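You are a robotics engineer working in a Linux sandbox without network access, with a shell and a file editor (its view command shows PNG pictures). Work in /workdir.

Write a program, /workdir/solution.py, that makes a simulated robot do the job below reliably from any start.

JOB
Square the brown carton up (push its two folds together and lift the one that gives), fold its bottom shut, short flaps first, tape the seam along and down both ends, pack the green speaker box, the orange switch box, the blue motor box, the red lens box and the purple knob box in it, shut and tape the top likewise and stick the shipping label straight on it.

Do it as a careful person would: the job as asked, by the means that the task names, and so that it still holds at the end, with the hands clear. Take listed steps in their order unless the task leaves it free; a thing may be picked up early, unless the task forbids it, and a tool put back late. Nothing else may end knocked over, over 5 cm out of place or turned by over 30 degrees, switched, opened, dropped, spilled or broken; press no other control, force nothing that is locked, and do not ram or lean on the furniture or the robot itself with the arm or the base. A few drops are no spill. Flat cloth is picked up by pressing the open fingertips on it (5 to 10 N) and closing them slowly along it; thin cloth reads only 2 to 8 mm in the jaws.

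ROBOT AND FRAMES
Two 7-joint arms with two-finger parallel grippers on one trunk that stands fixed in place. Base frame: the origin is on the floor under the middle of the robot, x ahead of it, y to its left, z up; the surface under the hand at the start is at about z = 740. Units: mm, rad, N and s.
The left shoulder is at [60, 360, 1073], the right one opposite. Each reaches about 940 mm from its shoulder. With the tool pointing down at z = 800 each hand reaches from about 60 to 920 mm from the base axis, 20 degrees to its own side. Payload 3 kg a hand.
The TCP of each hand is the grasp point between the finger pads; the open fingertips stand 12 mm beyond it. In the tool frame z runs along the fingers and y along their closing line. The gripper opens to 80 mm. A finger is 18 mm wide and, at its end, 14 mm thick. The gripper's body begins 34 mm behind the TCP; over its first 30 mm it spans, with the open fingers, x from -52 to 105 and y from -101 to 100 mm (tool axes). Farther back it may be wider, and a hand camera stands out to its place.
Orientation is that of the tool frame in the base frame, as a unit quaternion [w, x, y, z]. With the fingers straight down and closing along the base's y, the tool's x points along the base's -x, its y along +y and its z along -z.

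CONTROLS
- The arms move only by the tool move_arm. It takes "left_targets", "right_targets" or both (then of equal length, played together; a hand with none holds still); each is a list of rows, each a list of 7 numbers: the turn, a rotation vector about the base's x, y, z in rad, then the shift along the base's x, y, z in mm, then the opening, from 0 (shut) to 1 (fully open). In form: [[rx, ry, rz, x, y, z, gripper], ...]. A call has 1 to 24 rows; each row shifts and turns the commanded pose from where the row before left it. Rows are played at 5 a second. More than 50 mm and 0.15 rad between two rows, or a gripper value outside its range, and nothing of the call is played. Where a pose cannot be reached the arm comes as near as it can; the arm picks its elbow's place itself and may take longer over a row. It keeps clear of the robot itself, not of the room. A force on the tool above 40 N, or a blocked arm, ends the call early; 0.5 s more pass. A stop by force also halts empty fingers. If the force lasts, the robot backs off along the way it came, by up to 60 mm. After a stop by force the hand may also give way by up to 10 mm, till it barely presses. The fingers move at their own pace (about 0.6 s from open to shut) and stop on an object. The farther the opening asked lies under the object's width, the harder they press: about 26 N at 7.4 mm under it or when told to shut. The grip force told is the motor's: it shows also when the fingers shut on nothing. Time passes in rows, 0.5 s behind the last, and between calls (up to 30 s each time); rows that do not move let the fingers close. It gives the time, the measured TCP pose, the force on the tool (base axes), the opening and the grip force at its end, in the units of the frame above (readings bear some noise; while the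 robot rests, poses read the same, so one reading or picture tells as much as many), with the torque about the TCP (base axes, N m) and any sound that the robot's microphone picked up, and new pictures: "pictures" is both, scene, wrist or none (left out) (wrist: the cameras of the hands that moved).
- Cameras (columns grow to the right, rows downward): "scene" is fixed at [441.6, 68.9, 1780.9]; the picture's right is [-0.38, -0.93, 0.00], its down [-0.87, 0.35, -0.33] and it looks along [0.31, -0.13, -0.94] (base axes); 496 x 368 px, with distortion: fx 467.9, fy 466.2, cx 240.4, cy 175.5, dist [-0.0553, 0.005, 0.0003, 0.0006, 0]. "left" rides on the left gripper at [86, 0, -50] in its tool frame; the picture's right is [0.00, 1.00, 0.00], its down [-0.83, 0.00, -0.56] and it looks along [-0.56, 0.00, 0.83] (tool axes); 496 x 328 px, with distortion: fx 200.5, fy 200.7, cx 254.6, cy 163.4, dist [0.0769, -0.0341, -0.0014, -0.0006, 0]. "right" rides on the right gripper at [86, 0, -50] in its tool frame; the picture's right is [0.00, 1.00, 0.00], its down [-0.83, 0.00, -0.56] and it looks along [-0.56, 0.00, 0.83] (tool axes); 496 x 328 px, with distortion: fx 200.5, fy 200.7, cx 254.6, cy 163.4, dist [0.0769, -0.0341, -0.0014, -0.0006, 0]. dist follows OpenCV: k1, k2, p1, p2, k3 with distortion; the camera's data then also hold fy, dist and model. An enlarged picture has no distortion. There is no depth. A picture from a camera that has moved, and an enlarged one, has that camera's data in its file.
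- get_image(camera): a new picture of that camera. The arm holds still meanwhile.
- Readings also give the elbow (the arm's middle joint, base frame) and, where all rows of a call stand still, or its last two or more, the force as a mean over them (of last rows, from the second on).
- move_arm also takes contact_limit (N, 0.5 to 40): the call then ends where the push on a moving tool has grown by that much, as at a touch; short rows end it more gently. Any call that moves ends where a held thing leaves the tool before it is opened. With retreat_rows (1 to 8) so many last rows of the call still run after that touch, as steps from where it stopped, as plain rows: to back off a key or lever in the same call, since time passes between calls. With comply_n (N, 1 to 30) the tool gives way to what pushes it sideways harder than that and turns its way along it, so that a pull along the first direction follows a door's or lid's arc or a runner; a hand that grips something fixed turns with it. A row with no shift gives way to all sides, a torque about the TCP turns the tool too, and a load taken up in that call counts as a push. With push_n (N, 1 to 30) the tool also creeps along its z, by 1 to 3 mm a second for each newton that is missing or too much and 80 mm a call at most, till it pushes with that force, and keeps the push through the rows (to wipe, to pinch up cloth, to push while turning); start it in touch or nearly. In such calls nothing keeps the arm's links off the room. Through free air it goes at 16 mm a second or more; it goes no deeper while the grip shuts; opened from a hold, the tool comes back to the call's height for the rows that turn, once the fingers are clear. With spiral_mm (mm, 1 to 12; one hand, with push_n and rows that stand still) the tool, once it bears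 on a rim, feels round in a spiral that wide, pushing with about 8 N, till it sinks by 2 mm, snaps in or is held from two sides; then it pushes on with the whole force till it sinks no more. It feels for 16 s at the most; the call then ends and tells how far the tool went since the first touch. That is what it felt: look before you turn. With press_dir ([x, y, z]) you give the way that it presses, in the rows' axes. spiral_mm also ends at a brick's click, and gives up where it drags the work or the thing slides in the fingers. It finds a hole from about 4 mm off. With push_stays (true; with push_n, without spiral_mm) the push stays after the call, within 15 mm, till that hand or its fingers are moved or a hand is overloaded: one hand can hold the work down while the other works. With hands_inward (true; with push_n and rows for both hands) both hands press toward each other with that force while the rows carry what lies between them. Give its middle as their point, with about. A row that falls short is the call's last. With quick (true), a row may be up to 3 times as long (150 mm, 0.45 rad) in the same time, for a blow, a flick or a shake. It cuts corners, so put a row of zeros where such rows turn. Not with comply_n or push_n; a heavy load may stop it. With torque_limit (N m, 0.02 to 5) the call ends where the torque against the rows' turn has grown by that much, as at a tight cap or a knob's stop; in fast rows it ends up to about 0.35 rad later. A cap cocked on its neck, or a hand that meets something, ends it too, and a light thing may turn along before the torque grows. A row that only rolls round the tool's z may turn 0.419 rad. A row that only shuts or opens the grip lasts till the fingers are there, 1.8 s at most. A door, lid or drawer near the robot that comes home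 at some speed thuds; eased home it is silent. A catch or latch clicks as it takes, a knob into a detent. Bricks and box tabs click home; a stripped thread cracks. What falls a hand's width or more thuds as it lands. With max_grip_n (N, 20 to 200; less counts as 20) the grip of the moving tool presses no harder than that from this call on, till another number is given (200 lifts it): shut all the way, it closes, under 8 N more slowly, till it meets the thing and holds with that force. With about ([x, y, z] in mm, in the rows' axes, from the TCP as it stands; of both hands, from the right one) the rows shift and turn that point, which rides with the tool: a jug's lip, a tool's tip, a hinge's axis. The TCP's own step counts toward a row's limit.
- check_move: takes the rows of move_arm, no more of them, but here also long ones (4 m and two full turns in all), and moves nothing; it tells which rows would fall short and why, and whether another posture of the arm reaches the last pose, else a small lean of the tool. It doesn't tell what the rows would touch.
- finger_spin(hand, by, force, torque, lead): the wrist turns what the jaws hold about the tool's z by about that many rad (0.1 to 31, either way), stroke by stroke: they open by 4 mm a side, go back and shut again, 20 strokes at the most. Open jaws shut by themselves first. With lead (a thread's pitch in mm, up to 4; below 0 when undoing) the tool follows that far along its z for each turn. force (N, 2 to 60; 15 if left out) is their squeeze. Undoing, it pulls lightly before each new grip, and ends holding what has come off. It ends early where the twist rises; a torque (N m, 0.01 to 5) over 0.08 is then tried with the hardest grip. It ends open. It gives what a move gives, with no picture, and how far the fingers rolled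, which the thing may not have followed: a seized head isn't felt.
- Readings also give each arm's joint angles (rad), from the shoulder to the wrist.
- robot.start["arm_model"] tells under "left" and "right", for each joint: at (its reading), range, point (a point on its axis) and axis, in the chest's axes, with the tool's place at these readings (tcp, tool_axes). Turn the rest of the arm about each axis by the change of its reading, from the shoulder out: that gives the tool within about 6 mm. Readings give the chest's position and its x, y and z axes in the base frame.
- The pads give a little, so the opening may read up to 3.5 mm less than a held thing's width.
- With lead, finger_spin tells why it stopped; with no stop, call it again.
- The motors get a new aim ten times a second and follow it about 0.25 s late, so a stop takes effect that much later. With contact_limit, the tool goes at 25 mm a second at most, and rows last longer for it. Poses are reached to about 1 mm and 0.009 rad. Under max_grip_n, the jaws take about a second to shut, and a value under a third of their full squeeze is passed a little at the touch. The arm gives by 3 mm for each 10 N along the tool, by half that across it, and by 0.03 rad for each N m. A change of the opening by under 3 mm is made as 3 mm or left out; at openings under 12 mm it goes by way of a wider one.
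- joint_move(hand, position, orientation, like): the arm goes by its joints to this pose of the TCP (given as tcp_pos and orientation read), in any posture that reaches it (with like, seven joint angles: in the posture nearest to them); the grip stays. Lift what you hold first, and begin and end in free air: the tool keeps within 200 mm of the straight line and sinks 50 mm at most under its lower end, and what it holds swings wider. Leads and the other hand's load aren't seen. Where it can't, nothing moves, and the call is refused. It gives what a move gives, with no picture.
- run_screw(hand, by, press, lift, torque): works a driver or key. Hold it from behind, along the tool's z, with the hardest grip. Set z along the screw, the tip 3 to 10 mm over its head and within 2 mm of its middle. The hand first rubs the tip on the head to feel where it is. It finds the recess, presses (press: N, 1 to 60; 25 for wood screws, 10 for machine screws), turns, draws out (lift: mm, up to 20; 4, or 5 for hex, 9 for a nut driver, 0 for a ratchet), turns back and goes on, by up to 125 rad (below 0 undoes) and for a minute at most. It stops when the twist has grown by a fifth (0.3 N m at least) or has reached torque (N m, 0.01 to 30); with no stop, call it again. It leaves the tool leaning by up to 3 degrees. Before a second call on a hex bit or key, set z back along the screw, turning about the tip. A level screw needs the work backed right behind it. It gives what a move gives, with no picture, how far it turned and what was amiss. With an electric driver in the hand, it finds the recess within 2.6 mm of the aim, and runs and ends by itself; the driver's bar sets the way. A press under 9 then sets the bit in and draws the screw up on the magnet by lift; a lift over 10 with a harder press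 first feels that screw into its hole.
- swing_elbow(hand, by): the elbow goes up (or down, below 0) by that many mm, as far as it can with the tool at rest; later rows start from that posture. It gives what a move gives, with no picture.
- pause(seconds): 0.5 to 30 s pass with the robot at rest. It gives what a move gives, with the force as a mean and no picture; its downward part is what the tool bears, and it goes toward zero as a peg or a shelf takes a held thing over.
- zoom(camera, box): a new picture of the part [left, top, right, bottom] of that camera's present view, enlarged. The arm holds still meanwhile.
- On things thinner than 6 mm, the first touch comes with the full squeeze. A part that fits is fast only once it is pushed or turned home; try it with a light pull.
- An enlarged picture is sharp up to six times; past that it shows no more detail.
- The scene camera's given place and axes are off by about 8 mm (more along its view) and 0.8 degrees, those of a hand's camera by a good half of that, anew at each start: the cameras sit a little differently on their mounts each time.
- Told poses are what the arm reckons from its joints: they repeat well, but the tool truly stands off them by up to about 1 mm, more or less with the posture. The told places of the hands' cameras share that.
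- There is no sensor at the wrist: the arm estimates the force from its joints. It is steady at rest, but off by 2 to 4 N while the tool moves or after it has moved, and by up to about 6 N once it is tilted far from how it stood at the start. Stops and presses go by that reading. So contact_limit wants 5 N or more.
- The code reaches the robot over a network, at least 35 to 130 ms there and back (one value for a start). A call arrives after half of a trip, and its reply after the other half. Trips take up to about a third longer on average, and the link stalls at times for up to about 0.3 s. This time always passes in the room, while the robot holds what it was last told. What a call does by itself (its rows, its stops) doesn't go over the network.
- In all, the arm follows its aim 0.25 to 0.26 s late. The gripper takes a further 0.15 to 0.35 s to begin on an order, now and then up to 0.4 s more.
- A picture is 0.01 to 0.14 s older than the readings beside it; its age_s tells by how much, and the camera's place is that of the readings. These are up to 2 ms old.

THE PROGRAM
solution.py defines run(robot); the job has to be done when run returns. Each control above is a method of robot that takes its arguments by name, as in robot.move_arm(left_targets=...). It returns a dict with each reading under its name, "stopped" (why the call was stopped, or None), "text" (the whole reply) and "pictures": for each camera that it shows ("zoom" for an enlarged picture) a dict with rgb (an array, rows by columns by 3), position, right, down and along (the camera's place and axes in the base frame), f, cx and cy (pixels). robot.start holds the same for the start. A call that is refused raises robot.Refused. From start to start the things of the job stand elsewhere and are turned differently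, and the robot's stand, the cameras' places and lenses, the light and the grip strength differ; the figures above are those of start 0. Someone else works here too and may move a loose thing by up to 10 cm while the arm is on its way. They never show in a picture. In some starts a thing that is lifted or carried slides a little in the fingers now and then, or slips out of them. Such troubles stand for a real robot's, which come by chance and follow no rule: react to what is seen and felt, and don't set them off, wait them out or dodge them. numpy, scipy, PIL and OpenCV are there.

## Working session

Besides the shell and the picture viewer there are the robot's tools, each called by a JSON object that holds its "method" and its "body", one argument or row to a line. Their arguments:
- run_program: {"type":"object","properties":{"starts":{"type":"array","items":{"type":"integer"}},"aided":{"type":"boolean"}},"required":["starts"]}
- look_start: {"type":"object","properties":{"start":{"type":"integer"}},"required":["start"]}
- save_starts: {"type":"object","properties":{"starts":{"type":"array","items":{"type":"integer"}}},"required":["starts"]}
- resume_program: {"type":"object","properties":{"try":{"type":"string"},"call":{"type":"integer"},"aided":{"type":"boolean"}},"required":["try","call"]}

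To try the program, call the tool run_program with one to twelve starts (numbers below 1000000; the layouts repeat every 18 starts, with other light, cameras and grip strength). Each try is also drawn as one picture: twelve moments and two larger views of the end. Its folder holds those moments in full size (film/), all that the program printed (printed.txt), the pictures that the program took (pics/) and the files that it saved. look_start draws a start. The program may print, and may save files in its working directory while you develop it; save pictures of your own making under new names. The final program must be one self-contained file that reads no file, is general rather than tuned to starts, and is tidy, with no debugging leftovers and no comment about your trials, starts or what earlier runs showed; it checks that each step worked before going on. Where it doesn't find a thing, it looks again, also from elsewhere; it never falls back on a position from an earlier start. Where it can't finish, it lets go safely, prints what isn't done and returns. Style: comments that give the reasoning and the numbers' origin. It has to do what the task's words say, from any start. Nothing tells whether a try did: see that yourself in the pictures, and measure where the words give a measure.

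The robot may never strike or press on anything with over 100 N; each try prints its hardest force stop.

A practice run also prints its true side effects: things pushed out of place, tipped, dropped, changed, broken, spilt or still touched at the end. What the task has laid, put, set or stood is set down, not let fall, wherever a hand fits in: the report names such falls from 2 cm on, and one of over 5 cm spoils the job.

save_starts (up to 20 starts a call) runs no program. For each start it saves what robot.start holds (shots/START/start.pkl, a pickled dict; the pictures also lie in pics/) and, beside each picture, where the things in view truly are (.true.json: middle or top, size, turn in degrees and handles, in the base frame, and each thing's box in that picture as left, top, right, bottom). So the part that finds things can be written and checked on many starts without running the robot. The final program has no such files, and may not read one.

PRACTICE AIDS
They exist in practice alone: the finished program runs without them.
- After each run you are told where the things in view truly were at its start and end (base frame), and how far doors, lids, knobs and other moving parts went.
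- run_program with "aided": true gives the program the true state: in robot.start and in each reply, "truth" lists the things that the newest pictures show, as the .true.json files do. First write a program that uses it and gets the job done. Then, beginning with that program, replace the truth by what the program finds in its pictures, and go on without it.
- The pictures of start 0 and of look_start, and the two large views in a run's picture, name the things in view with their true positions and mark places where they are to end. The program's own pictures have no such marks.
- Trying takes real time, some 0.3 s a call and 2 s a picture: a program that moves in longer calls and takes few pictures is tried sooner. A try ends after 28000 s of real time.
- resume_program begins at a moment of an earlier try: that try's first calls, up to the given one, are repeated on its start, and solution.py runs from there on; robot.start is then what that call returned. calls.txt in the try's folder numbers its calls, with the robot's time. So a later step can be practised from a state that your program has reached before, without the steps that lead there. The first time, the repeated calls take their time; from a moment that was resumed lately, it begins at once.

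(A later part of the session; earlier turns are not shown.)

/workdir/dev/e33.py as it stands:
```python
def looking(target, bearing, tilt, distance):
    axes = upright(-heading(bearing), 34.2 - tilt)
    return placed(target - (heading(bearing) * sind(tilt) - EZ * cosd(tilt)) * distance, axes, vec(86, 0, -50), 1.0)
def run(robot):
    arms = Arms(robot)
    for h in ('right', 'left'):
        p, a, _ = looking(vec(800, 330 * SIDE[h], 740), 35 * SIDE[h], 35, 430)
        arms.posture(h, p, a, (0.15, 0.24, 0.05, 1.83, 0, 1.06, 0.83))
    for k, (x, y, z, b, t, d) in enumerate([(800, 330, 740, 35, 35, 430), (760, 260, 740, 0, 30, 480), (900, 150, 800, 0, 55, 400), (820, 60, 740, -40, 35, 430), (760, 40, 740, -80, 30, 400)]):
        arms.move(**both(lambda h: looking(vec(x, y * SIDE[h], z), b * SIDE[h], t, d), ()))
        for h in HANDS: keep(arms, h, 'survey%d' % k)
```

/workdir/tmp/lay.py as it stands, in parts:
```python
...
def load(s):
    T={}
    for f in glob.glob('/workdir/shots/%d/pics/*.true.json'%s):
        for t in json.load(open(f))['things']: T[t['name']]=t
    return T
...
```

{"method": "run_program", "body": {
  "starts": [0,1,2,3,4,5,6,7,8,9,10,11],
  "aided": true
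}}

```text
start 0: the program ran to its end; ended at 12 s after 17 calls; force stops 0; side effects: none; picture: runs/056_start0/film.png
truly, at the start (base frame, mm): brown carton middle [664.0, -163.0, 742.0], turned -75.0 degrees; green speaker box middle [774.0, 307.0, 757.0], turned 7.0 degrees; brown carton inside top [621.0, -174.0, 818.0], turned -75.0 degrees; orange switch box middle [644.0, 31.0, 757.0], turned 52.0 degrees; blue motor box middle [907.0, 166.0, 757.0], turned -106.0 degrees; red lens box middle [731.0, 175.0, 757.0], turned 62.0 degrees; purple knob box middle [832.0, 66.0, 757.0], turned 175.0 degrees; shipping label middle [943.0, -450.0, 815.0], turned -88.0 degrees; brown carton back wall middle [702.0, -307.0, 751.0], turned to 178.0 degrees (shut 90.0, open 0.0); brown carton back bottom flap middle [617.0, -330.0, 751.0], turned to 0.0 degrees (shut 90.0, open 0.0); brown carton front bottom flap middle [578.0, -185.0, 742.0], turned to 0.0 degrees (shut 90.0, open 0.0); brown carton left wall middle [655.0, -129.0, 748.0], turned to 2.0 degrees (shut 90.0, open 0.0); brown carton left bottom flap middle [573.0, -150.0, 748.0], turned to 0.0 degrees (shut 90.0, open 0.0); brown carton back top flap middle [788.0, -285.0, 751.0], turned to 0.0 degrees (shut 90.0, open 0.0); brown carton front top flap middle [750.0, -140.0, 742.0], turned to 0.0 degrees (shut 90.0, open 0.0); brown carton left top flap middle [737.0, -107.0, 748.0], turned to 0.0 degrees (shut 90.0, open 0.0)
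truly, at the end (base frame, mm): brown carton middle [664.0, -163.0, 742.0], turned -75.0 degrees; green speaker box middle [774.0, 307.0, 757.0], turned 7.0 degrees; brown carton inside top [621.0, -174.0, 818.0], turned -75.0 degrees; orange switch box middle [644.0, 31.0, 757.0], turned 52.0 degrees; blue motor box middle [907.0, 166.0, 757.0], turned -106.0 degrees; red lens box middle [731.0, 175.0, 757.0], turned 62.0 degrees; purple knob box middle [832.0, 66.0, 757.0], turned 175.0 degrees; shipping label middle [943.0, -450.0, 815.0], turned -88.0 degrees; brown carton left top flap middle [737.0, -107.0, 748.0], turned to 0.0 degrees (shut 90.0, open 0.0); brown carton front top flap middle [750.0, -140.0, 742.0], turned to 0.0 degrees (shut 90.0, open 0.0); brown carton left wall middle [655.0, -129.0, 748.0], turned to 2.0 degrees (shut 90.0, open 0.0); brown carton back top flap middle [788.0, -285.0, 751.0], turned to 0.0 degrees (shut 90.0, open 0.0); brown carton back wall middle [702.0, -307.0, 751.0], turned to 178.0 degrees (shut 90.0, open 0.0); brown carton left bottom flap middle [573.0, -150.0, 748.0], turned to 0.0 degrees (shut 90.0, open 0.0); brown carton front bottom flap middle [578.0, -185.0, 742.0], turned to 0.0 degrees (shut 90.0, open 0.0); leaflet middle [1006.0, -157.0, 873.0], turned -87.0 degrees
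truly, parts that move: brown carton back wall turns from 90 (shut) to 0 (open) degrees: 178 at the start, 178 to 178 on the way, 178 at the end; brown carton back bottom flap turns from 90 (shut) to 0 (open) degrees: 0 at the start, 0 to 0 on the way, 0 at the end; brown carton front bottom flap turns from 90 (shut) to 0 (open) degrees: 0 at the start, 0 to 0 on the way, 0 at the end; brown carton left wall turns from 90 (shut) to 0 (open) degrees: 2 at the start, 2 to 2 on the way, 2 at the end; brown carton left bottom flap turns from 90 (shut) to 0 (open) degrees: 0 at the start, 0 to 0 on the way, 0 at the end; brown carton back top flap turns from 90 (shut) to 0 (open) degrees: 0 at the start, 0 to 0 on the way, 0 at the end; brown carton front top flap turns from 90 (shut) to 0 (open) degrees: 0 at the start, 0 to 0 on the way, 0 at the end; brown carton left top flap turns from 90 (shut) to 0 (open) degrees: 0 at the start, 0 to 0 on the way, 0 at the end

start 1: the program ran to its end; ended at 13 s after 17 calls; force stops 0; side effects: none; picture: runs/056_start1/film.png
truly, at the start (base frame, mm): brown carton middle [700.0, 15.0, 742.0], turned -90.0 degrees; green speaker box middle [620.0, 202.0, 757.0], turned -87.0 degrees; brown carton inside top [655.0, 15.0, 818.0], turned -90.0 degrees; orange switch box middle [566.0, 315.0, 757.0], turned -7.0 degrees; blue motor box middle [828.0, 326.0, 757.0], turned 119.0 degrees; red lens box middle [712.0, 330.0, 757.0], turned -42.0 degrees; purple knob box middle [797.0, 166.0, 757.0], turned -8.0 degrees; shipping label middle [870.0, -295.0, 815.0], turned -90.0 degrees; brown carton back bottom flap middle [611.0, -135.0, 751.0], turned to 0.0 degrees (shut 90.0, open 0.0); brown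 carton back wall middle [700.0, -135.0, 751.0], turned to 178.0 degrees (shut 90.0, open 0.0); brown carton front bottom flap middle [611.0, 15.0, 742.0], turned to 0.0 degrees (shut 90.0, open 0.0); brown carton back top flap middle [789.0, -135.0, 751.0], turned to 0.0 degrees (shut 90.0, open 0.0); brown carton left bottom flap middle [615.0, 50.0, 748.0], turned to 0.0 degrees (shut 90.0, open 0.0); brown carton left wall middle [700.0, 50.0, 748.0], turned to 2.0 degrees (shut 90.0, open 0.0); brown carton front top flap middle [789.0, 15.0, 742.0], turned to 0.0 degrees (shut 90.0, open 0.0); brown carton left top flap middle [785.0, 50.0, 748.0], turned to 0.0 degrees (shut 90.0, open 0.0)
truly, at the end (base frame, mm): brown carton middle [700.0, 15.0, 742.0], turned -90.0 degrees; green speaker box middle [620.0, 202.0, 757.0], turned -87.0 degrees; brown carton inside top [655.0, 15.0, 818.0], turned -90.0 degrees; orange switch box middle [566.0, 315.0, 757.0], turned -7.0 degrees; blue motor box middle [828.0, 326.0, 757.0], turned 119.0 degrees; red lens box middle [712.0, 330.0, 757.0], turned -42.0 degrees; purple knob box middle [797.0, 166.0, 757.0], turned -8.0 degrees; shipping label middle [870.0, -295.0, 815.0], turned -90.0 degrees; brown carton back wall middle [700.0, -135.0, 751.0], turned to 178.0 degrees (shut 90.0, open 0.0); brown carton back top flap middle [789.0, -135.0, 751.0], turned to 0.0 degrees (shut 90.0, open 0.0); brown carton left wall middle [700.0, 50.0, 748.0], turned to 2.0 degrees (shut 90.0, open 0.0); brown carton left top flap middle [785.0, 50.0, 748.0], turned to 0.0 degrees (shut 90.0, open 0.0); brown carton back bottom flap middle [611.0, -135.0, 751.0], turned to 0.0 degrees (shut 90.0, open 0.0); brown carton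 front top flap middle [789.0, 15.0, 742.0], turned to 0.0 degrees (shut 90.0, open 0.0); brown carton left bottom flap middle [615.0, 50.0, 748.0], turned to 0.0 degrees (shut 90.0, open 0.0); label feeder middle [896.0, -295.0, 777.0], turned -90.0 degrees
truly, parts that move: brown carton back bottom flap turns from 90 (shut) to 0 (open) degrees: 0 at the start, 0 to 0 on the way, 0 at the end; brown carton back wall turns from 90 (shut) to 0 (open) degrees: 178 at the start, 178 to 178 on the way, 178 at the end; brown carton front bottom flap turns from 90 (shut) to 0 (open) degrees: 0 at the start, 0 to 0 on the way, 0 at the end; brown carton back top flap turns from 90 (shut) to 0 (open) degrees: 0 at the start, 0 to 0 on the way, 0 at the end; brown carton left bottom flap turns from 90 (shut) to 0 (open) degrees: 0 at the start, 0 to 0 on the way, 0 at the end; brown carton left wall turns from 90 (shut) to 0 (open) degrees: 2 at the start, 2 to 2 on the way, 2 at the end; brown carton front top flap turns from 90 (shut) to 0 (open) degrees: 0 at the start, 0 to 0 on the way, 0 at the end; brown carton left top flap turns from 90 (shut) to 0 (open) degrees: 0 at the start, 0 to 0 on the way, 0 at the end

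start 2: the program ran to its end; ended at 13 s after 17 calls; force stops 0; side effects: none; picture: runs/056_start2/film.png
truly, at the start (base frame, mm): brown carton middle [737.0, -64.0, 742.0], turned -94.0 degrees; green speaker box middle [706.0, 217.0, 757.0], turned -163.0 degrees; brown carton inside top [692.0, -61.0, 818.0], turned -94.0 degrees; orange switch box middle [719.0, 319.0, 757.0], turned 108.0 degrees; blue motor box middle [561.0, 273.0, 757.0], turned 92.0 degrees; red lens box middle [591.0, 173.0, 757.0], turned 9.0 degrees; purple knob box middle [834.0, 213.0, 757.0], turned -97.0 degrees; shipping label middle [908.0, -352.0, 815.0], turned -80.0 degrees; brown carton back bottom flap middle [639.0, -208.0, 751.0], turned to 0.0 degrees (shut 90.0, open 0.0); brown carton back wall middle [727.0, -214.0, 751.0], turned to 178.0 degrees (shut 90.0, open 0.0); brown carton front bottom flap middle [648.0, -58.0, 742.0], turned to 0.0 degrees (shut 90.0, open 0.0); brown carton left bottom flap middle [654.0, -23.0, 748.0], turned to 0.0 degrees (shut 90.0, open 0.0); brown carton back top flap middle [816.0, -219.0, 751.0], turned to 0.0 degrees (shut 90.0, open 0.0); brown carton left wall middle [739.0, -29.0, 748.0], turned to 2.0 degrees (shut 90.0, open 0.0); brown carton front top flap middle [826.0, -70.0, 742.0], turned to 0.0 degrees (shut 90.0, open 0.0); brown carton left top flap middle [824.0, -35.0, 748.0], turned to 0.0 degrees (shut 90.0, open 0.0)
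truly, at the end (base frame, mm): brown carton middle [737.0, -64.0, 742.0], turned -94.0 degrees; green speaker box middle [706.0, 217.0, 757.0], turned -163.0 degrees; brown carton inside top [692.0, -61.0, 818.0], turned -94.0 degrees; orange switch box middle [719.0, 319.0, 757.0], turned 108.0 degrees; blue motor box middle [561.0, 273.0, 757.0], turned 92.0 degrees; red lens box middle [591.0, 173.0, 757.0], turned 9.0 degrees; purple knob box middle [834.0, 213.0, 757.0], turned -97.0 degrees; shipping label middle [908.0, -352.0, 815.0], turned -80.0 degrees; brown carton back wall middle [727.0, -214.0, 751.0], turned to 178.0 degrees (shut 90.0, open 0.0); brown carton back top flap middle [816.0, -219.0, 751.0], turned to 0.0 degrees (shut 90.0, open 0.0); brown carton back bottom flap middle [639.0, -208.0, 751.0], turned to 0.0 degrees (shut 90.0, open 0.0); brown carton left wall middle [739.0, -29.0, 748.0], turned to 2.0 degrees (shut 90.0, open 0.0); brown carton front top flap middle [826.0, -70.0, 742.0], turned to 0.0 degrees (shut 90.0, open 0.0); brown carton front bottom flap middle [648.0, -58.0, 742.0], turned to 0.0 degrees (shut 90.0, open 0.0); brown carton left top flap middle [824.0, -35.0, 748.0], turned to 0.0 degrees (shut 90.0, open 0.0); brown carton left bottom flap middle [654.0, -23.0, 748.0], turned to 0.0 degrees (shut 90.0, open 0.0)
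truly, parts that move: brown carton back bottom flap turns from 90 (shut) to 0 (open) degrees: 0 at the start, 0 to 0 on the way, 0 at the end; brown carton back wall turns from 90 (shut) to 0 (open) degrees: 178 at the start, 178 to 178 on the way, 178 at the end; brown carton front bottom flap turns from 90 (shut) to 0 (open) degrees: 0 at the start, 0 to 0 on the way, 0 at the end; brown carton left bottom flap turns from 90 (shut) to 0 (open) degrees: 0 at the start, 0 to 0 on the way, 0 at the end; brown carton back top flap turns from 90 (shut) to 0 (open) degrees: 0 at the start, 0 to 0 on the way, 0 at the end; brown carton left wall turns from 90 (shut) to 0 (open) degrees: 2 at the start, 2 to 2 on the way, 2 at the end; brown carton front top flap turns from 90 (shut) to 0 (open) degrees: 0 at the start, 0 to 0 on the way, 0 at the end; brown carton left top flap turns from 90 (shut) to 0 (open) degrees: 0 at the start, 0 to 0 on the way, 0 at the end

start 3: the program ran to its end; ended at 12 s after 17 calls; force stops 0; side effects: none; picture: runs/056_start3/film.png
truly, at the start (base frame, mm): brown carton middle [660.0, -35.0, 742.0], turned -92.0 degrees; green speaker box middle [651.0, 144.0, 757.0], turned -73.0 degrees; brown carton inside top [615.0, -34.0, 818.0], turned -92.0 degrees; orange switch box middle [777.0, 283.0, 757.0], turned 9.0 degrees; blue motor box middle [630.0, 250.0, 757.0], turned -9.0 degrees; red lens box middle [625.0, 378.0, 757.0], turned -11.0 degrees; purple knob box middle [786.0, 170.0, 757.0], turned -60.0 degrees; shipping label middle [887.0, -343.0, 815.0], turned -88.0 degrees; brown carton back wall middle [656.0, -185.0, 751.0], turned to 178.0 degrees (shut 90.0, open 0.0); brown carton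 back bottom flap middle [567.0, -182.0, 751.0], turned to 0.0 degrees (shut 90.0, open 0.0); brown carton back top flap middle [745.0, -187.0, 751.0], turned to 0.0 degrees (shut 90.0, open 0.0); brown carton front bottom flap middle [571.0, -32.0, 742.0], turned to 0.0 degrees (shut 90.0, open 0.0); brown carton left wall middle [661.0, 0.0, 748.0], turned to 2.0 degrees (shut 90.0, open 0.0); brown carton left bottom flap middle [576.0, 3.0, 748.0], turned to 0.0 degrees (shut 90.0, open 0.0); brown carton front top flap middle [749.0, -37.0, 742.0], turned to 0.0 degrees (shut 90.0, open 0.0); brown carton left top flap middle [746.0, -2.0, 748.0], turned to 0.0 degrees (shut 90.0, open 0.0)
truly, at the end (base frame, mm): brown carton middle [660.0, -35.0, 742.0], turned -92.0 degrees; green speaker box middle [651.0, 144.0, 757.0], turned -73.0 degrees; brown carton inside top [615.0, -34.0, 818.0], turned -92.0 degrees; orange switch box middle [777.0, 283.0, 757.0], turned 9.0 degrees; blue motor box middle [630.0, 250.0, 757.0], turned -9.0 degrees; red lens box middle [625.0, 378.0, 757.0], turned -11.0 degrees; purple knob box middle [786.0, 170.0, 757.0], turned -60.0 degrees; shipping label middle [887.0, -343.0, 815.0], turned -88.0 degrees; brown carton back top flap middle [745.0, -187.0, 751.0], turned to 0.0 degrees (shut 90.0, open 0.0); brown carton back wall middle [656.0, -185.0, 751.0], turned to 178.0 degrees (shut 90.0, open 0.0); brown carton front top flap middle [749.0, -37.0, 742.0], turned to 0.0 degrees (shut 90.0, open 0.0); leaflet middle [956.0, -36.0, 873.0], turned -88.0 degrees; brown carton left top flap middle [746.0, -2.0, 748.0], turned to 0.0 degrees (shut 90.0, open 0.0); brown carton back bottom flap middle [567.0, -182.0,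 751.0], turned to 0.0 degrees (shut 90.0, open 0.0); brown carton left wall middle [661.0, 0.0, 748.0], turned to 2.0 degrees (shut 90.0, open 0.0); brown carton front bottom flap middle [571.0, -32.0, 742.0], turned to 0.0 degrees (shut 90.0, open 0.0)
truly, parts that move: brown carton back wall turns from 90 (shut) to 0 (open) degrees: 178 at the start, 178 to 178 on the way, 178 at the end; brown carton back bottom flap turns from 90 (shut) to 0 (open) degrees: 0 at the start, 0 to 0 on the way, 0 at the end; brown carton back top flap turns from 90 (shut) to 0 (open) degrees: 0 at the start, 0 to 0 on the way, 0 at the end; brown carton front bottom flap turns from 90 (shut) to 0 (open) degrees: 0 at the start, 0 to 0 on the way, 0 at the end; brown carton left wall turns from 90 (shut) to 0 (open) degrees: 2 at the start, 2 to 2 on the way, 2 at the end; brown carton left bottom flap turns from 90 (shut) to 0 (open) degrees: 0 at the start, 0 to 0 on the way, 0 at the end; brown carton front top flap turns from 90 (shut) to 0 (open) degrees: 0 at the start, 0 to 0 on the way, 0 at the end; brown carton left top flap turns from 90 (shut) to 0 (open) degrees: 0 at the start, 0 to 0 on the way, 0 at the end

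start 4: the program ran to its end; ended at 11 s after 17 calls; force stops 0; side effects: none; picture: runs/056_start4/film.png
truly, at the start (base frame, mm): brown carton middle [695.0, -23.0, 742.0], turned -91.0 degrees; green speaker box middle [569.0, 240.0, 757.0], turned 124.0 degrees; brown carton inside top [651.0, -22.0, 818.0], turned -91.0 degrees; orange switch box middle [627.0, 381.0, 757.0], turned 32.0 degrees; blue motor box middle [800.0, 323.0, 757.0], turned -111.0 degrees; red lens box middle [686.0, 258.0, 757.0], turned -84.0 degrees; purple knob box middle [765.0, 206.0, 757.0], turned 100.0 degrees; shipping label middle [931.0, -307.0, 815.0], turned -87.0 degrees; brown carton back bottom flap middle [605.0, -172.0, 751.0], turned to 0.0 degrees (shut 90.0, open 0.0); brown carton back wall middle [693.0, -173.0, 751.0], turned to 178.0 degrees (shut 90.0, open 0.0); brown carton back top flap middle [782.0, -174.0, 751.0], turned to 0.0 degrees (shut 90.0, open 0.0); brown carton front bottom flap middle [606.0, -22.0, 742.0], turned to 0.0 degrees (shut 90.0, open 0.0); brown carton left bottom flap middle [611.0, 13.0, 748.0], turned to 0.0 degrees (shut 90.0, open 0.0); brown carton left wall middle [696.0, 12.0, 748.0], turned to 2.0 degrees (shut 90.0, open 0.0); brown carton front top flap middle [784.0, -24.0, 742.0], turned to 0.0 degrees (shut 90.0, open 0.0); brown carton left top flap middle [781.0, 11.0, 748.0], turned to 0.0 degrees (shut 90.0, open 0.0)
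truly, at the end (base frame, mm): brown carton middle [695.0, -23.0, 742.0], turned -91.0 degrees; green speaker box middle [569.0, 240.0, 757.0], turned 124.0 degrees; brown carton inside top [651.0, -22.0, 818.0], turned -91.0 degrees; orange switch box middle [627.0, 381.0, 757.0], turned 32.0 degrees; blue motor box middle [800.0, 323.0, 757.0], turned -111.0 degrees; red lens box middle [686.0, 258.0, 757.0], turned -84.0 degrees; purple knob box middle [765.0, 206.0, 757.0], turned 100.0 degrees; shipping label middle [931.0, -307.0, 815.0], turned -87.0 degrees; brown carton back top flap middle [782.0, -174.0, 751.0], turned to 0.0 degrees (shut 90.0, open 0.0); brown carton back wall middle [693.0, -173.0, 751.0], turned to 178.0 degrees (shut 90.0, open 0.0); brown carton back bottom flap middle [605.0, -172.0, 751.0], turned to 0.0 degrees (shut 90.0, open 0.0); leaflet middle [949.0, 28.0, 873.0], turned -93.0 degrees; brown carton left wall middle [696.0, 12.0, 748.0], turned to 2.0 degrees (shut 90.0, open 0.0); brown carton left top flap middle [781.0, 11.0, 748.0], turned to 0.0 degrees (shut 90.0, open 0.0); brown carton front top flap middle [784.0, -24.0, 742.0], turned to 0.0 degrees (shut 90.0, open 0.0); brown carton left bottom flap middle [611.0, 13.0, 748.0], turned to 0.0 degrees (shut 90.0, open 0.0)
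truly, parts that move: brown carton back bottom flap turns from 90 (shut) to 0 (open) degrees: 0 at the start, 0 to 0 on the way, 0 at the end; brown carton back wall turns from 90 (shut) to 0 (open) degrees: 178 at the start, 178 to 178 on the way, 178 at the end; brown carton back top flap turns from 90 (shut) to 0 (open) degrees: 0 at the start, 0 to 0 on the way, 0 at the end; brown carton front bottom flap turns from 90 (shut) to 0 (open) degrees: 0 at the start, 0 to 0 on the way, 0 at the end; brown carton left bottom flap turns from 90 (shut) to 0 (open) degrees: 0 at the start, 0 to 0 on the way, 0 at the end; brown carton left wall turns from 90 (shut) to 0 (open) degrees: 2 at the start, 2 to 2 on the way, 2 at the end; brown carton front top flap turns from 90 (shut) to 0 (open) degrees: 0 at the start, 0 to 0 on the way, 0 at the end; brown carton left top flap turns from 90 (shut) to 0 (open) degrees: 0 at the start, 0 to 0 on the way, 0 at the end

start 5: the program ran to its end; ended at 11 s after 17 calls; force stops 0; side effects: none; picture: runs/056_start5/film.png
truly, at the start (base frame, mm): brown carton middle [694.0, -45.0, 742.0], turned -95.0 degrees; green speaker box middle [584.0, 207.0, 757.0], turned 38.0 degrees; brown carton inside top [649.0, -41.0, 818.0], turned -95.0 degrees; orange switch box middle [600.0, 322.0, 757.0], turned -83.0 degrees; blue motor box middle [692.0, 162.0, 757.0], turned 10.0 degrees; red lens box middle [702.0, 268.0, 757.0], turned -7.0 degrees; purple knob box middle [821.0, 277.0, 757.0], turned -45.0 degrees; shipping label middle [897.0, -354.0, 815.0], turned -86.0 degrees; brown carton back bottom flap middle [592.0, -187.0, 751.0], turned to 0.0 degrees (shut 90.0, open 0.0); brown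 carton back wall middle [681.0, -194.0, 751.0], turned to 178.0 degrees (shut 90.0, open 0.0); brown carton front bottom flap middle [605.0, -37.0, 742.0], turned to 0.0 degrees (shut 90.0, open 0.0); brown carton left bottom flap middle [612.0, -3.0, 748.0], turned to 0.0 degrees (shut 90.0, open 0.0); brown carton left wall middle [697.0, -10.0, 748.0], turned to 2.0 degrees (shut 90.0, open 0.0); brown carton back top flap middle [769.0, -202.0, 751.0], turned to 0.0 degrees (shut 90.0, open 0.0); brown carton front top flap middle [782.0, -52.0, 742.0], turned to 0.0 degrees (shut 90.0, open 0.0); brown carton left top flap middle [781.0, -17.0, 748.0], turned to 0.0 degrees (shut 90.0, open 0.0)
truly, at the end (base frame, mm): brown carton middle [694.0, -45.0, 742.0], turned -95.0 degrees; green speaker box middle [584.0, 207.0, 757.0], turned 38.0 degrees; brown carton inside top [649.0, -41.0, 818.0], turned -95.0 degrees; orange switch box middle [600.0, 322.0, 757.0], turned -83.0 degrees; blue motor box middle [692.0, 162.0, 757.0], turned 10.0 degrees; red lens box middle [702.0, 268.0, 757.0], turned -7.0 degrees; purple knob box middle [821.0, 277.0, 757.0], turned -45.0 degrees; shipping label middle [897.0, -354.0, 815.0], turned -86.0 degrees; brown carton back top flap middle [769.0, -202.0, 751.0], turned to 0.0 degrees (shut 90.0, open 0.0); brown carton back wall middle [681.0, -194.0, 751.0], turned to 178.0 degrees (shut 90.0, open 0.0); brown carton front top flap middle [782.0, -52.0, 742.0], turned to 0.0 degrees (shut 90.0, open 0.0); leaflet middle [953.0, -36.0, 873.0], turned -85.0 degrees; brown carton left top flap middle [781.0, -17.0, 748.0], turned to 0.0 degrees (shut 90.0, open 0.0); brown carton back bottom flap middle [592.0, -187.0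, 751.0], turned to 0.0 degrees (shut 90.0, open 0.0); brown carton left wall middle [697.0, -10.0, 748.0], turned to 2.0 degrees (shut 90.0, open 0.0); brown carton front bottom flap middle [605.0, -37.0, 742.0], turned to 0.0 degrees (shut 90.0, open 0.0)
truly, parts that move: brown carton back bottom flap turns from 90 (shut) to 0 (open) degrees: 0 at the start, 0 to 0 on the way, 0 at the end; brown carton back wall turns from 90 (shut) to 0 (open) degrees: 178 at the start, 178 to 178 on the way, 178 at the end; brown carton front bottom flap turns from 90 (shut) to 0 (open) degrees: 0 at the start, 0 to 0 on the way, 0 at the end; brown carton left bottom flap turns from 90 (shut) to 0 (open) degrees: 0 at the start, 0 to 0 on the way, 0 at the end; brown carton left wall turns from 90 (shut) to 0 (open) degrees: 2 at the start, 2 to 2 on the way, 2 at the end; brown carton back top flap turns from 90 (shut) to 0 (open) degrees: 0 at the start, 0 to 0 on the way, 0 at the end; brown carton front top flap turns from 90 (shut) to 0 (open) degrees: 0 at the start, 0 to 0 on the way, 0 at the end; brown carton left top flap turns from 90 (shut) to 0 (open) degrees: 0 at the start, 0 to 0 on the way, 0 at the end

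start 6: the program ran to its end; ended at 14 s after 17 calls; force stops 0; side effects: none; picture: runs/056_start6/film.png
truly, at the start (base frame, mm): brown carton middle [686.0, -33.0, 742.0], turned -107.0 degrees; green speaker box middle [676.0, 410.0, 757.0], turned 69.0 degrees; brown carton inside top [643.0, -20.0, 818.0], turned -107.0 degrees; orange switch box middle [745.0, 174.0, 757.0], turned 69.0 degrees; blue motor box middle [706.0, 276.0, 757.0], turned -80.0 degrees; red lens box middle [583.0, 169.0, 757.0], turned -10.0 degrees; purple knob box middle [889.0, 310.0, 757.0], turned -69.0 degrees; shipping label middle [870.0, -295.0, 815.0], turned -90.0 degrees; brown carton back bottom flap middle [558.0, -151.0, 751.0], turned to 0.0 degrees (shut 90.0, open 0.0); brown carton right bottom flap middle [552.0, -185.0, 744.0], turned to -0.0 degrees (shut 90.0, open 0.0); brown carton back wall middle [643.0, -176.0, 751.0], turned to 178.0 degrees (shut 90.0, open 0.0); brown carton front bottom flap middle [601.0, -7.0, 742.0], turned to 0.0 degrees (shut 90.0, open 0.0); brown carton back top flap middle [728.0, -202.0, 751.0], turned to 0.0 degrees (shut 90.0, open 0.0); brown carton left bottom flap middle [615.0, 25.0, 748.0], turned to 0.0 degrees (shut 90.0, open 0.0); brown carton left wall middle [696.0, 1.0, 748.0], turned to 2.0 degrees (shut 90.0, open 0.0); brown carton front top flap middle [771.0, -58.0, 742.0], turned to 0.0 degrees (shut 90.0, open 0.0)
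truly, at the end (base frame, mm): brown carton middle [686.0, -33.0, 742.0], turned -107.0 degrees; green speaker box middle [676.0, 410.0, 757.0], turned 69.0 degrees; brown carton inside top [643.0, -20.0, 818.0], turned -107.0 degrees; orange switch box middle [745.0, 174.0, 757.0], turned 69.0 degrees; blue motor box middle [706.0, 276.0, 757.0], turned -80.0 degrees; red lens box middle [583.0, 169.0, 757.0], turned -10.0 degrees; purple knob box middle [889.0, 310.0, 757.0], turned -69.0 degrees; shipping label middle [870.0, -295.0, 815.0], turned -90.0 degrees; brown carton back top flap middle [728.0, -202.0, 751.0], turned to 0.0 degrees (shut 90.0, open 0.0); brown carton back wall middle [643.0, -176.0, 751.0], turned to 178.0 degrees (shut 90.0, open 0.0); brown carton front top flap middle [771.0, -58.0, 742.0], turned to 0.0 degrees (shut 90.0, open 0.0); brown carton left top flap middle [777.0, -23.0, 748.0], turned to 0.0 degrees (shut 90.0, open 0.0); brown carton left wall middle [696.0, 1.0, 748.0], turned to 2.0 degrees (shut 90.0, open 0.0); label feeder middle [896.0, -295.0, 777.0], turned -90.0 degrees; brown carton back bottom flap middle [558.0, -151.0, 751.0], turned to 0.0 degrees (shut 90.0, open 0.0); brown carton left bottom flap middle [615.0, 25.0, 748.0], turned to 0.0 degrees (shut 90.0, open 0.0)
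truly, parts that move: brown carton back bottom flap turns from 90 (shut) to 0 (open) degrees: 0 at the start, 0 to 0 on the way, 0 at the end; brown carton right bottom flap turns from 90 (shut) to 0 (open) degrees: -0 at the start, -0 to -0 on the way, -0 at the end; brown carton back wall turns from 90 (shut) to 0 (open) degrees: 178 at the start, 178 to 178 on the way, 178 at the end; brown carton front bottom flap turns from 90 (shut) to 0 (open) degrees: 0 at the start, 0 to 0 on the way, 0 at the end; brown carton back top flap turns from 90 (shut) to 0 (open) degrees: 0 at the start, 0 to 0 on the way, 0 at the end; brown carton left bottom flap turns from 90 (shut) to 0 (open) degrees: 0 at the start, 0 to 0 on the way, 0 at the end; brown carton left wall turns from 90 (shut) to 0 (open) degrees: 2 at the start, 2 to 2 on the way, 2 at the end; brown carton front top flap turns from 90 (shut) to 0 (open) degrees: 0 at the start, 0 to 0 on the way, 0 at the end

start 7: the program ran to its end; ended at 13 s after 17 calls; force stops 0; side effects: none; picture: runs/056_start7/film.png
truly, at the start (base frame, mm): brown carton middle [672.0, 37.0, 742.0], turned -91.0 degrees; green speaker box middle [613.0, 223.0, 757.0], turned -65.0 degrees; brown carton inside top [628.0, 37.0, 818.0], turned -91.0 degrees; orange switch box middle [602.0, 334.0, 757.0], turned -34.0 degrees; blue motor box middle [733.0, 201.0, 757.0], turned -168.0 degrees; red lens box middle [712.0, 387.0, 757.0], turned 113.0 degrees; purple knob box middle [868.0, 366.0, 757.0], turned 147.0 degrees; shipping label middle [894.0, -304.0, 815.0], turned -87.0 degrees; brown carton back bottom flap middle [582.0, -112.0, 751.0], turned to 0.0 degrees (shut 90.0, open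 0.0); brown carton right bottom flap middle [586.0, -148.0, 744.0], turned to -0.0 degrees (shut 90.0, open 0.0); brown carton front bottom flap middle [583.0, 37.0, 742.0], turned to 0.0 degrees (shut 90.0, open 0.0); brown carton left bottom flap middle [588.0, 73.0, 748.0], turned to 0.0 degrees (shut 90.0, open 0.0); brown carton back wall middle [671.0, -113.0, 751.0], turned to 178.0 degrees (shut 90.0, open 0.0); brown carton left wall middle [673.0, 72.0, 748.0], turned to 2.0 degrees (shut 90.0, open 0.0)
truly, at the end (base frame, mm): brown carton middle [672.0, 37.0, 742.0], turned -91.0 degrees; green speaker box middle [613.0, 223.0, 757.0], turned -65.0 degrees; brown carton inside top [628.0, 37.0, 818.0], turned -91.0 degrees; orange switch box middle [602.0, 334.0, 757.0], turned -34.0 degrees; blue motor box middle [733.0, 201.0, 757.0], turned -168.0 degrees; red lens box middle [712.0, 387.0, 757.0], turned 113.0 degrees; purple knob box middle [868.0, 366.0, 757.0], turned 147.0 degrees; shipping label middle [894.0, -304.0, 815.0], turned -87.0 degrees; brown carton back top flap middle [760.0, -114.0, 751.0], turned to 0.0 degrees (shut 90.0, open 0.0); brown carton back wall middle [671.0, -113.0, 751.0], turned to 178.0 degrees (shut 90.0, open 0.0); brown carton left top flap middle [758.0, 71.0, 748.0], turned to 0.0 degrees (shut 90.0, open 0.0); brown carton left wall middle [673.0, 72.0, 748.0], turned to 2.0 degrees (shut 90.0, open 0.0); brown carton front top flap middle [761.0, 36.0, 742.0], turned to 0.0 degrees (shut 90.0, open 0.0); brown carton back bottom flap middle [582.0, -112.0, 751.0], turned to 0.0 degrees (shut 90.0, open 0.0); brown carton left bottom flap middle [588.0, 73.0, 748.0], turned to 0.0 degrees (shut 90.0,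 open 0.0); leaflet middle [955.0, -3.0, 873.0], turned -85.0 degrees
truly, parts that move: brown carton back bottom flap turns from 90 (shut) to 0 (open) degrees: 0 at the start, 0 to 0 on the way, 0 at the end; brown carton right bottom flap turns from 90 (shut) to 0 (open) degrees: -0 at the start, -0 to -0 on the way, -0 at the end; brown carton front bottom flap turns from 90 (shut) to 0 (open) degrees: 0 at the start, 0 to 0 on the way, 0 at the end; brown carton left bottom flap turns from 90 (shut) to 0 (open) degrees: 0 at the start, 0 to 0 on the way, 0 at the end; brown carton back wall turns from 90 (shut) to 0 (open) degrees: 178 at the start, 178 to 178 on the way, 178 at the end; brown carton left wall turns from 90 (shut) to 0 (open) degrees: 2 at the start, 2 to 2 on the way, 2 at the end; brown carton back top flap turns from 90 (shut) to 0 (open) degrees: 0 at the start, 0 to 0 on the way, 0 at the end; brown carton front top flap turns from 90 (shut) to 0 (open) degrees: 0 at the start, 0 to 0 on the way, 0 at the end

start 8: the program ran to its end; ended at 13 s after 17 calls; force stops 0; side effects: none; picture: runs/056_start8/film.png
truly, at the start (base frame, mm): brown carton middle [707.0, -70.0, 742.0], turned -105.0 degrees; green speaker box middle [592.0, 164.0, 757.0], turned -125.0 degrees; brown carton inside top [663.0, -58.0, 818.0], turned -105.0 degrees; orange switch box middle [590.0, 340.0, 757.0], turned -126.0 degrees; blue motor box middle [842.0, 260.0, 757.0], turned 50.0 degrees; red lens box middle [718.0, 331.0, 757.0], turned -141.0 degrees; purple knob box middle [795.0, 105.0, 757.0], turned -26.0 degrees; shipping label middle [907.0, -381.0, 815.0], turned -91.0 degrees; brown carton back bottom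 flap middle [583.0, -192.0, 751.0], turned to 0.0 degrees (shut 90.0, open 0.0); brown carton back wall middle [669.0, -215.0, 751.0], turned to 178.0 degrees (shut 90.0, open 0.0); brown carton back top flap middle [754.0, -237.0, 751.0], turned to 0.0 degrees (shut 90.0, open 0.0); brown carton front bottom flap middle [621.0, -47.0, 742.0], turned to 0.0 degrees (shut 90.0, open 0.0); brown carton left bottom flap middle [633.0, -14.0, 748.0], turned to 0.0 degrees (shut 90.0, open 0.0); brown carton left wall middle [716.0, -36.0, 748.0], turned to 2.0 degrees (shut 90.0, open 0.0); brown carton front top flap middle [793.0, -92.0, 742.0], turned to 0.0 degrees (shut 90.0, open 0.0); brown carton left top flap middle [798.0, -57.0, 748.0], turned to 0.0 degrees (shut 90.0, open 0.0)
truly, at the end (base frame, mm): brown carton middle [707.0, -70.0, 742.0], turned -105.0 degrees; green speaker box middle [592.0, 164.0, 757.0], turned -125.0 degrees; brown carton inside top [663.0, -58.0, 818.0], turned -105.0 degrees; orange switch box middle [590.0, 340.0, 757.0], turned -126.0 degrees; blue motor box middle [842.0, 260.0, 757.0], turned 50.0 degrees; red lens box middle [718.0, 331.0, 757.0], turned -141.0 degrees; purple knob box middle [795.0, 105.0, 757.0], turned -26.0 degrees; shipping label middle [907.0, -381.0, 815.0], turned -91.0 degrees; brown carton back top flap middle [754.0, -237.0, 751.0], turned to 0.0 degrees (shut 90.0, open 0.0); brown carton back wall middle [669.0, -215.0, 751.0], turned to 178.0 degrees (shut 90.0, open 0.0); brown carton front top flap middle [793.0, -92.0, 742.0], turned to 0.0 degrees (shut 90.0, open 0.0); brown carton left top flap middle [798.0, -57.0, 748.0], turned to 0.0 degrees (shut 90.0, open 0.0); brown carton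 left wall middle [716.0, -36.0, 748.0], turned to 2.0 degrees (shut 90.0, open 0.0); brown carton back bottom flap middle [583.0, -192.0, 751.0], turned to 0.0 degrees (shut 90.0, open 0.0); brown carton front bottom flap middle [621.0, -47.0, 742.0], turned to 0.0 degrees (shut 90.0, open 0.0); brown carton left bottom flap middle [633.0, -14.0, 748.0], turned to 0.0 degrees (shut 90.0, open 0.0)
truly, parts that move: brown carton back bottom flap turns from 90 (shut) to 0 (open) degrees: 0 at the start, 0 to 0 on the way, 0 at the end; brown carton back wall turns from 90 (shut) to 0 (open) degrees: 178 at the start, 178 to 178 on the way, 178 at the end; brown carton back top flap turns from 90 (shut) to 0 (open) degrees: 0 at the start, 0 to 0 on the way, 0 at the end; brown carton front bottom flap turns from 90 (shut) to 0 (open) degrees: 0 at the start, 0 to 0 on the way, 0 at the end; brown carton left bottom flap turns from 90 (shut) to 0 (open) degrees: 0 at the start, 0 to 0 on the way, 0 at the end; brown carton left wall turns from 90 (shut) to 0 (open) degrees: 2 at the start, 2 to 2 on the way, 2 at the end; brown carton front top flap turns from 90 (shut) to 0 (open) degrees: 0 at the start, 0 to 0 on the way, 0 at the end; brown carton left top flap turns from 90 (shut) to 0 (open) degrees: 0 at the start, 0 to 0 on the way, 0 at the end

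start 9: the program ran to its end; ended at 13 s after 17 calls; force stops 0; side effects: none; picture: runs/056_start9/film.png
truly, at the start (base frame, mm): brown carton middle [682.0, -68.0, 742.0], turned -77.0 degrees; green speaker box middle [624.0, 160.0, 757.0], turned 40.0 degrees; brown carton inside top [639.0, -77.0, 818.0], turned -77.0 degrees; orange switch box middle [859.0, 228.0, 757.0], turned 3.0 degrees; blue motor box middle [717.0, 139.0, 757.0], turned -88.0 degrees; red lens box middle [755.0, 339.0, 757.0], turned -88.0 degrees; purple knob box middle [834.0, 114.0, 757.0], turned 76.0 degrees; shipping label middle [947.0, -366.0, 815.0], turned -105.0 degrees; brown carton back bottom flap middle [628.0, -233.0, 751.0], turned to 0.0 degrees (shut 90.0, open 0.0); brown carton back wall middle [715.0, -214.0, 751.0], turned to 178.0 degrees (shut 90.0, open 0.0); brown carton front bottom flap middle [596.0, -87.0, 742.0], turned to 0.0 degrees (shut 90.0, open 0.0); brown carton left bottom flap middle [592.0, -52.0, 748.0], turned to 0.0 degrees (shut 90.0, open 0.0); brown carton left wall middle [675.0, -33.0, 748.0], turned to 2.0 degrees (shut 90.0, open 0.0); brown carton back top flap middle [802.0, -194.0, 751.0], turned to 0.0 degrees (shut 90.0, open 0.0); brown carton front top flap middle [769.0, -48.0, 742.0], turned to 0.0 degrees (shut 90.0, open 0.0); brown carton left top flap middle [757.0, -15.0, 748.0], turned to 0.0 degrees (shut 90.0, open 0.0)
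truly, at the end (base frame, mm): brown carton middle [682.0, -68.0, 742.0], turned -77.0 degrees; green speaker box middle [624.0, 160.0, 757.0], turned 40.0 degrees; brown carton inside top [639.0, -77.0, 818.0], turned -77.0 degrees; orange switch box middle [859.0, 228.0, 757.0], turned 3.0 degrees; blue motor box middle [717.0, 139.0, 757.0], turned -88.0 degrees; red lens box middle [755.0, 339.0, 757.0], turned -88.0 degrees; purple knob box middle [834.0, 114.0, 757.0], turned 76.0 degrees; shipping label middle [947.0, -366.0, 815.0], turned -105.0 degrees; brown carton back wall middle [715.0, -214.0, 751.0], turned to 178.0 degrees (shut 90.0, open 0.0); brown carton back top flap middle [802.0, -194.0, 751.0], turned to 0.0 degrees (shut 90.0, open 0.0); brown carton front top flap middle [769.0, -48.0, 742.0], turned to 0.0 degrees (shut 90.0, open 0.0); brown carton back bottom flap middle [628.0, -233.0, 751.0], turned to 0.0 degrees (shut 90.0, open 0.0); brown carton left wall middle [675.0, -33.0, 748.0], turned to 2.0 degrees (shut 90.0, open 0.0); brown carton left top flap middle [757.0, -15.0, 748.0], turned to 0.0 degrees (shut 90.0, open 0.0); brown carton front bottom flap middle [596.0, -87.0, 742.0], turned to 0.0 degrees (shut 90.0, open 0.0); brown carton left bottom flap middle [592.0, -52.0, 748.0], turned to 0.0 degrees (shut 90.0, open 0.0)
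truly, parts that move: brown carton back bottom flap turns from 90 (shut) to 0 (open) degrees: 0 at the start, 0 to 0 on the way, 0 at the end; brown carton back wall turns from 90 (shut) to 0 (open) degrees: 178 at the start, 178 to 178 on the way, 178 at the end; brown carton front bottom flap turns from 90 (shut) to 0 (open) degrees: 0 at the start, 0 to 0 on the way, 0 at the end; brown carton left bottom flap turns from 90 (shut) to 0 (open) degrees: 0 at the start, 0 to 0 on the way, 0 at the end; brown carton left wall turns from 90 (shut) to 0 (open) degrees: 2 at the start, 2 to 2 on the way, 2 at the end; brown carton back top flap turns from 90 (shut) to 0 (open) degrees: 0 at the start, 0 to 0 on the way, 0 at the end; brown carton front top flap turns from 90 (shut) to 0 (open) degrees: 0 at the start, 0 to 0 on the way, 0 at the end; brown carton left top flap turns from 90 (shut) to 0 (open) degrees: 0 at the start, 0 to 0 on the way, 0 at the end

start 10: the program ran to its end; ended at 11 s after 17 calls; force stops 0; side effects: none; picture: runs/056_start10/film.png
truly, at the start (base frame, mm): brown carton middle [672.0, -103.0, 742.0], turned -100.0 degrees; green speaker box middle [576.0, 96.0, 757.0], turned 167.0 degrees; brown carton inside top [628.0, -95.0, 818.0], turned -100.0 degrees; orange switch box middle [562.0, 209.0, 757.0], turned 51.0 degrees; blue motor box middle [740.0, 98.0, 757.0], turned 79.0 degrees; red lens box middle [868.0, 183.0, 757.0], turned -11.0 degrees; purple knob box middle [682.0, 228.0, 757.0], turned -38.0 degrees; shipping label middle [907.0, -422.0, 815.0], turned -94.0 degrees; brown carton back bottom flap middle [559.0, -236.0, 751.0], turned to 0.0 degrees (shut 90.0, open 0.0);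 brown carton back wall middle [647.0, -250.0, 751.0], turned to 178.0 degrees (shut 90.0, open 0.0); brown carton front bottom flap middle [584.0, -88.0, 742.0], turned to 0.0 degrees (shut 90.0, open 0.0); brown carton left bottom flap middle [594.0, -54.0, 748.0], turned to 0.0 degrees (shut 90.0, open 0.0); brown carton left wall middle [678.0, -68.0, 748.0], turned to 2.0 degrees (shut 90.0, open 0.0); brown carton back top flap middle [735.0, -265.0, 751.0], turned to 0.0 degrees (shut 90.0, open 0.0); brown carton front top flap middle [759.0, -117.0, 742.0], turned to 0.0 degrees (shut 90.0, open 0.0); brown carton left top flap middle [761.0, -82.0, 748.0], turned to 0.0 degrees (shut 90.0, open 0.0)
truly, at the end (base frame, mm): brown carton middle [672.0, -103.0, 742.0], turned -100.0 degrees; green speaker box middle [576.0, 96.0, 757.0], turned 167.0 degrees; brown carton inside top [628.0, -95.0, 818.0], turned -100.0 degrees; orange switch box middle [562.0, 209.0, 757.0], turned 51.0 degrees; blue motor box middle [740.0, 98.0, 757.0], turned 79.0 degrees; red lens box middle [868.0, 183.0, 757.0], turned -11.0 degrees; purple knob box middle [682.0, 228.0, 757.0], turned -38.0 degrees; shipping label middle [907.0, -422.0, 815.0], turned -94.0 degrees; brown carton front top flap middle [759.0, -117.0, 742.0], turned to 0.0 degrees (shut 90.0, open 0.0); brown carton left top flap middle [761.0, -82.0, 748.0], turned to 0.0 degrees (shut 90.0, open 0.0); brown carton back top flap middle [735.0, -265.0, 751.0], turned to 0.0 degrees (shut 90.0, open 0.0); brown carton left wall middle [678.0, -68.0, 748.0], turned to 2.0 degrees (shut 90.0, open 0.0); leaflet middle [963.0, -96.0, 873.0], turned -93.0 degrees; brown carton back wall middle [647.0,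 -250.0, 751.0], turned to 178.0 degrees (shut 90.0, open 0.0); brown carton left bottom flap middle [594.0, -54.0, 748.0], turned to 0.0 degrees (shut 90.0, open 0.0); brown carton front bottom flap middle [584.0, -88.0, 742.0], turned to 0.0 degrees (shut 90.0, open 0.0)
truly, parts that move: brown carton back bottom flap turns from 90 (shut) to 0 (open) degrees: 0 at the start, 0 to 0 on the way, 0 at the end; brown carton back wall turns from 90 (shut) to 0 (open) degrees: 178 at the start, 178 to 178 on the way, 178 at the end; brown carton front bottom flap turns from 90 (shut) to 0 (open) degrees: 0 at the start, 0 to 0 on the way, 0 at the end; brown carton left bottom flap turns from 90 (shut) to 0 (open) degrees: 0 at the start, 0 to 0 on the way, 0 at the end; brown carton left wall turns from 90 (shut) to 0 (open) degrees: 2 at the start, 2 to 2 on the way, 2 at the end; brown carton back top flap turns from 90 (shut) to 0 (open) degrees: 0 at the start, 0 to 0 on the way, 0 at the end; brown carton front top flap turns from 90 (shut) to 0 (open) degrees: 0 at the start, 0 to 0 on the way, 0 at the end; brown carton left top flap turns from 90 (shut) to 0 (open) degrees: 0 at the start, 0 to 0 on the way, 0 at the end

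start 11: the program ran to its end; ended at 13 s after 17 calls; force stops 0; side effects: none; picture: runs/056_start11/film.png
truly, at the start (base frame, mm): brown carton middle [671.0, -11.0, 742.0], turned -84.0 degrees; green speaker box middle [598.0, 265.0, 757.0], turned 11.0 degrees; brown carton inside top [627.0, -16.0, 818.0], turned -84.0 degrees; orange switch box middle [605.0, 402.0, 757.0], turned -121.0 degrees; blue motor box middle [729.0, 189.0, 757.0], turned 13.0 degrees; red lens box middle [740.0, 351.0, 757.0], turned 83.0 degrees; purple knob box middle [822.0, 241.0, 757.0], turned -89.0 degrees; shipping label middle [904.0, -318.0, 815.0], turned -104.0 degrees; brown carton back bottom flap middle [598.0, -170.0, 751.0], turned to 0.0 degrees (shut 90.0, open 0.0); brown carton front bottom flap middle [583.0, -20.0, 742.0], turned to 0.0 degrees (shut 90.0, open 0.0); brown carton left bottom flap middle [583.0, 15.0, 748.0], turned to 0.0 degrees (shut 90.0, open 0.0); brown carton back wall middle [687.0, -160.0, 751.0], turned to 178.0 degrees (shut 90.0, open 0.0); brown carton left wall middle [668.0, 24.0, 748.0], turned to 2.0 degrees (shut 90.0, open 0.0); brown carton back top flap middle [775.0, -151.0, 751.0], turned to 0.0 degrees (shut 90.0, open 0.0); brown carton front top flap middle [760.0, -2.0, 742.0], turned to 0.0 degrees (shut 90.0, open 0.0); brown carton left top flap middle [752.0, 32.0, 748.0], turned to 0.0 degrees (shut 90.0, open 0.0)
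truly, at the end (base frame, mm): brown carton middle [671.0, -11.0, 742.0], turned -84.0 degrees; green speaker box middle [598.0, 265.0, 757.0], turned 11.0 degrees; brown carton inside top [627.0, -16.0, 818.0], turned -84.0 degrees; orange switch box middle [605.0, 402.0, 757.0], turned -121.0 degrees; blue motor box middle [729.0, 189.0, 757.0], turned 13.0 degrees; red lens box middle [740.0, 351.0, 757.0], turned 83.0 degrees; purple knob box middle [822.0, 241.0, 757.0], turned -89.0 degrees; shipping label middle [904.0, -318.0, 815.0], turned -104.0 degrees; brown carton back top flap middle [775.0, -151.0, 751.0], turned to 0.0 degrees (shut 90.0, open 0.0); brown carton back wall middle [687.0, -160.0, 751.0], turned to 178.0 degrees (shut 90.0, open 0.0); brown carton left top flap middle [752.0, 32.0, 748.0], turned to 0.0 degrees (shut 90.0, open 0.0); brown carton back bottom flap middle [598.0, -170.0, 751.0], turned to 0.0 degrees (shut 90.0, open 0.0); brown carton left wall middle [668.0, 24.0, 748.0], turned to 2.0 degrees (shut 90.0, open 0.0); brown carton front top flap middle [760.0, -2.0, 742.0], turned to 0.0 degrees (shut 90.0, open 0.0); leaflet middle [974.0, -5.0, 873.0], turned -91.0 degrees; brown carton left bottom flap middle [583.0, 15.0, 748.0], turned to 0.0 degrees (shut 90.0, open 0.0)
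truly, parts that move: brown carton back bottom flap turns from 90 (shut) to 0 (open) degrees: 0 at the start, 0 to 0 on the way, 0 at the end; brown carton front bottom flap turns from 90 (shut) to 0 (open) degrees: 0 at the start, 0 to 0 on the way, 0 at the end; brown carton left bottom flap turns from 90 (shut) to 0 (open) degrees: 0 at the start, 0 to 0 on the way, 0 at the end; brown carton back wall turns from 90 (shut) to 0 (open) degrees: 178 at the start, 178 to 178 on the way, 178 at the end; brown carton left wall turns from 90 (shut) to 0 (open) degrees: 2 at the start, 2 to 2 on the way, 2 at the end; brown carton back top flap turns from 90 (shut) to 0 (open) degrees: 0 at the start, 0 to 0 on the way, 0 at the end; brown carton front top flap turns from 90 (shut) to 0 (open) degrees: 0 at the start, 0 to 0 on the way, 0 at the end; brown carton left top flap turns from 90 (shut) to 0 (open) degrees: 0 at the start, 0 to 0 on the way, 0 at the end
```

```bash
cd /workdir; ls runs/056_start0 runs/056_start0/pics | head -20; cat tmp/mont.py
python3 - <<'EOF'
import pickle,numpy as np,cv2
S=pickle.load(open('runs/056_start0/shots.pkl','rb'))
rows=[np.hstack([s['pic']['rgb'][::-1,::-1] for s in S if s['hand']==h][:5]) for h in('left','right')]
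ims=[s['pic']['rgb'][::-1,::-1] for h in ('left','right') for s in S if s['hand']==h]
ims+= [np.zeros_like(ims[0])]*2
cv2.imwrite('tmp/m.png',np.vstack([np.hstack(ims[i:i+3]) for i in range(0,12,3)])[:,:,::-1])
print(S[0]['pic'].keys())
for s in range(12):
    T=pickle.load(open('runs/056_start%d/shots.pkl'%s,'rb'))[-1]['truth']
    print(s,[(T[n]['centre'][:2],T[n]['yaw']) for n in('leaflet','label feeder')],T['red tape gun']['handles'][0][:2],T['red tape gun']['yaw'],T['leaflet']['size'] if s==0 else '', [n for n in T if not n.startswith('brown') and not n.endswith(' box') and n not in('shipping label','leaflet','label feeder','red tape gun')])
EOF
```

```text
runs/056_start0:
calls.txt
film
film.png
pics
printed.txt
shots.pkl
solution.py

runs/056_start0/pics:
000_left.json
000_left.png
000_right.json
000_right.png
000_scene.json
000_scene.png
004_left.json
004_left.png
005_right.json
005_right.png
import sys,numpy as np,cv2,os
from PIL import Image
# usage: mont.py out cols files...
out=sys.argv[1]; cols=int(sys.argv[2]); fs=sys.argv[3:]
sc=float(os.environ.get('SC','1'))
ims=[]
for f in fs:
    im=np.array(Image.open(f).convert('RGB'))
    if sc!=1: im=cv2.resize(im,None,fx=sc,fy=sc,interpolation=cv2.INTER_AREA if sc<1 else cv2.INTER_CUBIC)
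    im=im.copy()
    cv2.putText(im,os.path.basename(f)[:-4],(3,14),0,0.5,(0,0,0),3)
    cv2.putText(im,os.path.basename(f)[:-4],(3,14),0,0.5,(255,255,0),1)
    ims.append(im)
H=max(i.shape[0] for i in ims);W=max(i.shape[1] for i in ims)
rows=(len(ims)+cols-1)//cols
M=np.zeros((rows*H,cols*W,3),np.uint8)
for k,i in enumerate(ims):
    M[k//cols*H:k//cols*H+i.shape[0],k%cols*W:k%cols*W+i.shape[1]]=i
Image.fromarray(M).save(out)
dict_keys(['position', 'right', 'down', 'along', 'f', 'cx', 'cy', 'fy', 'dist', 'model', 'age_s', 'rgb'])Traceback (most recent call last):
  File "<stdin>", line 10, in <module>
KeyError: 'label feeder'
```

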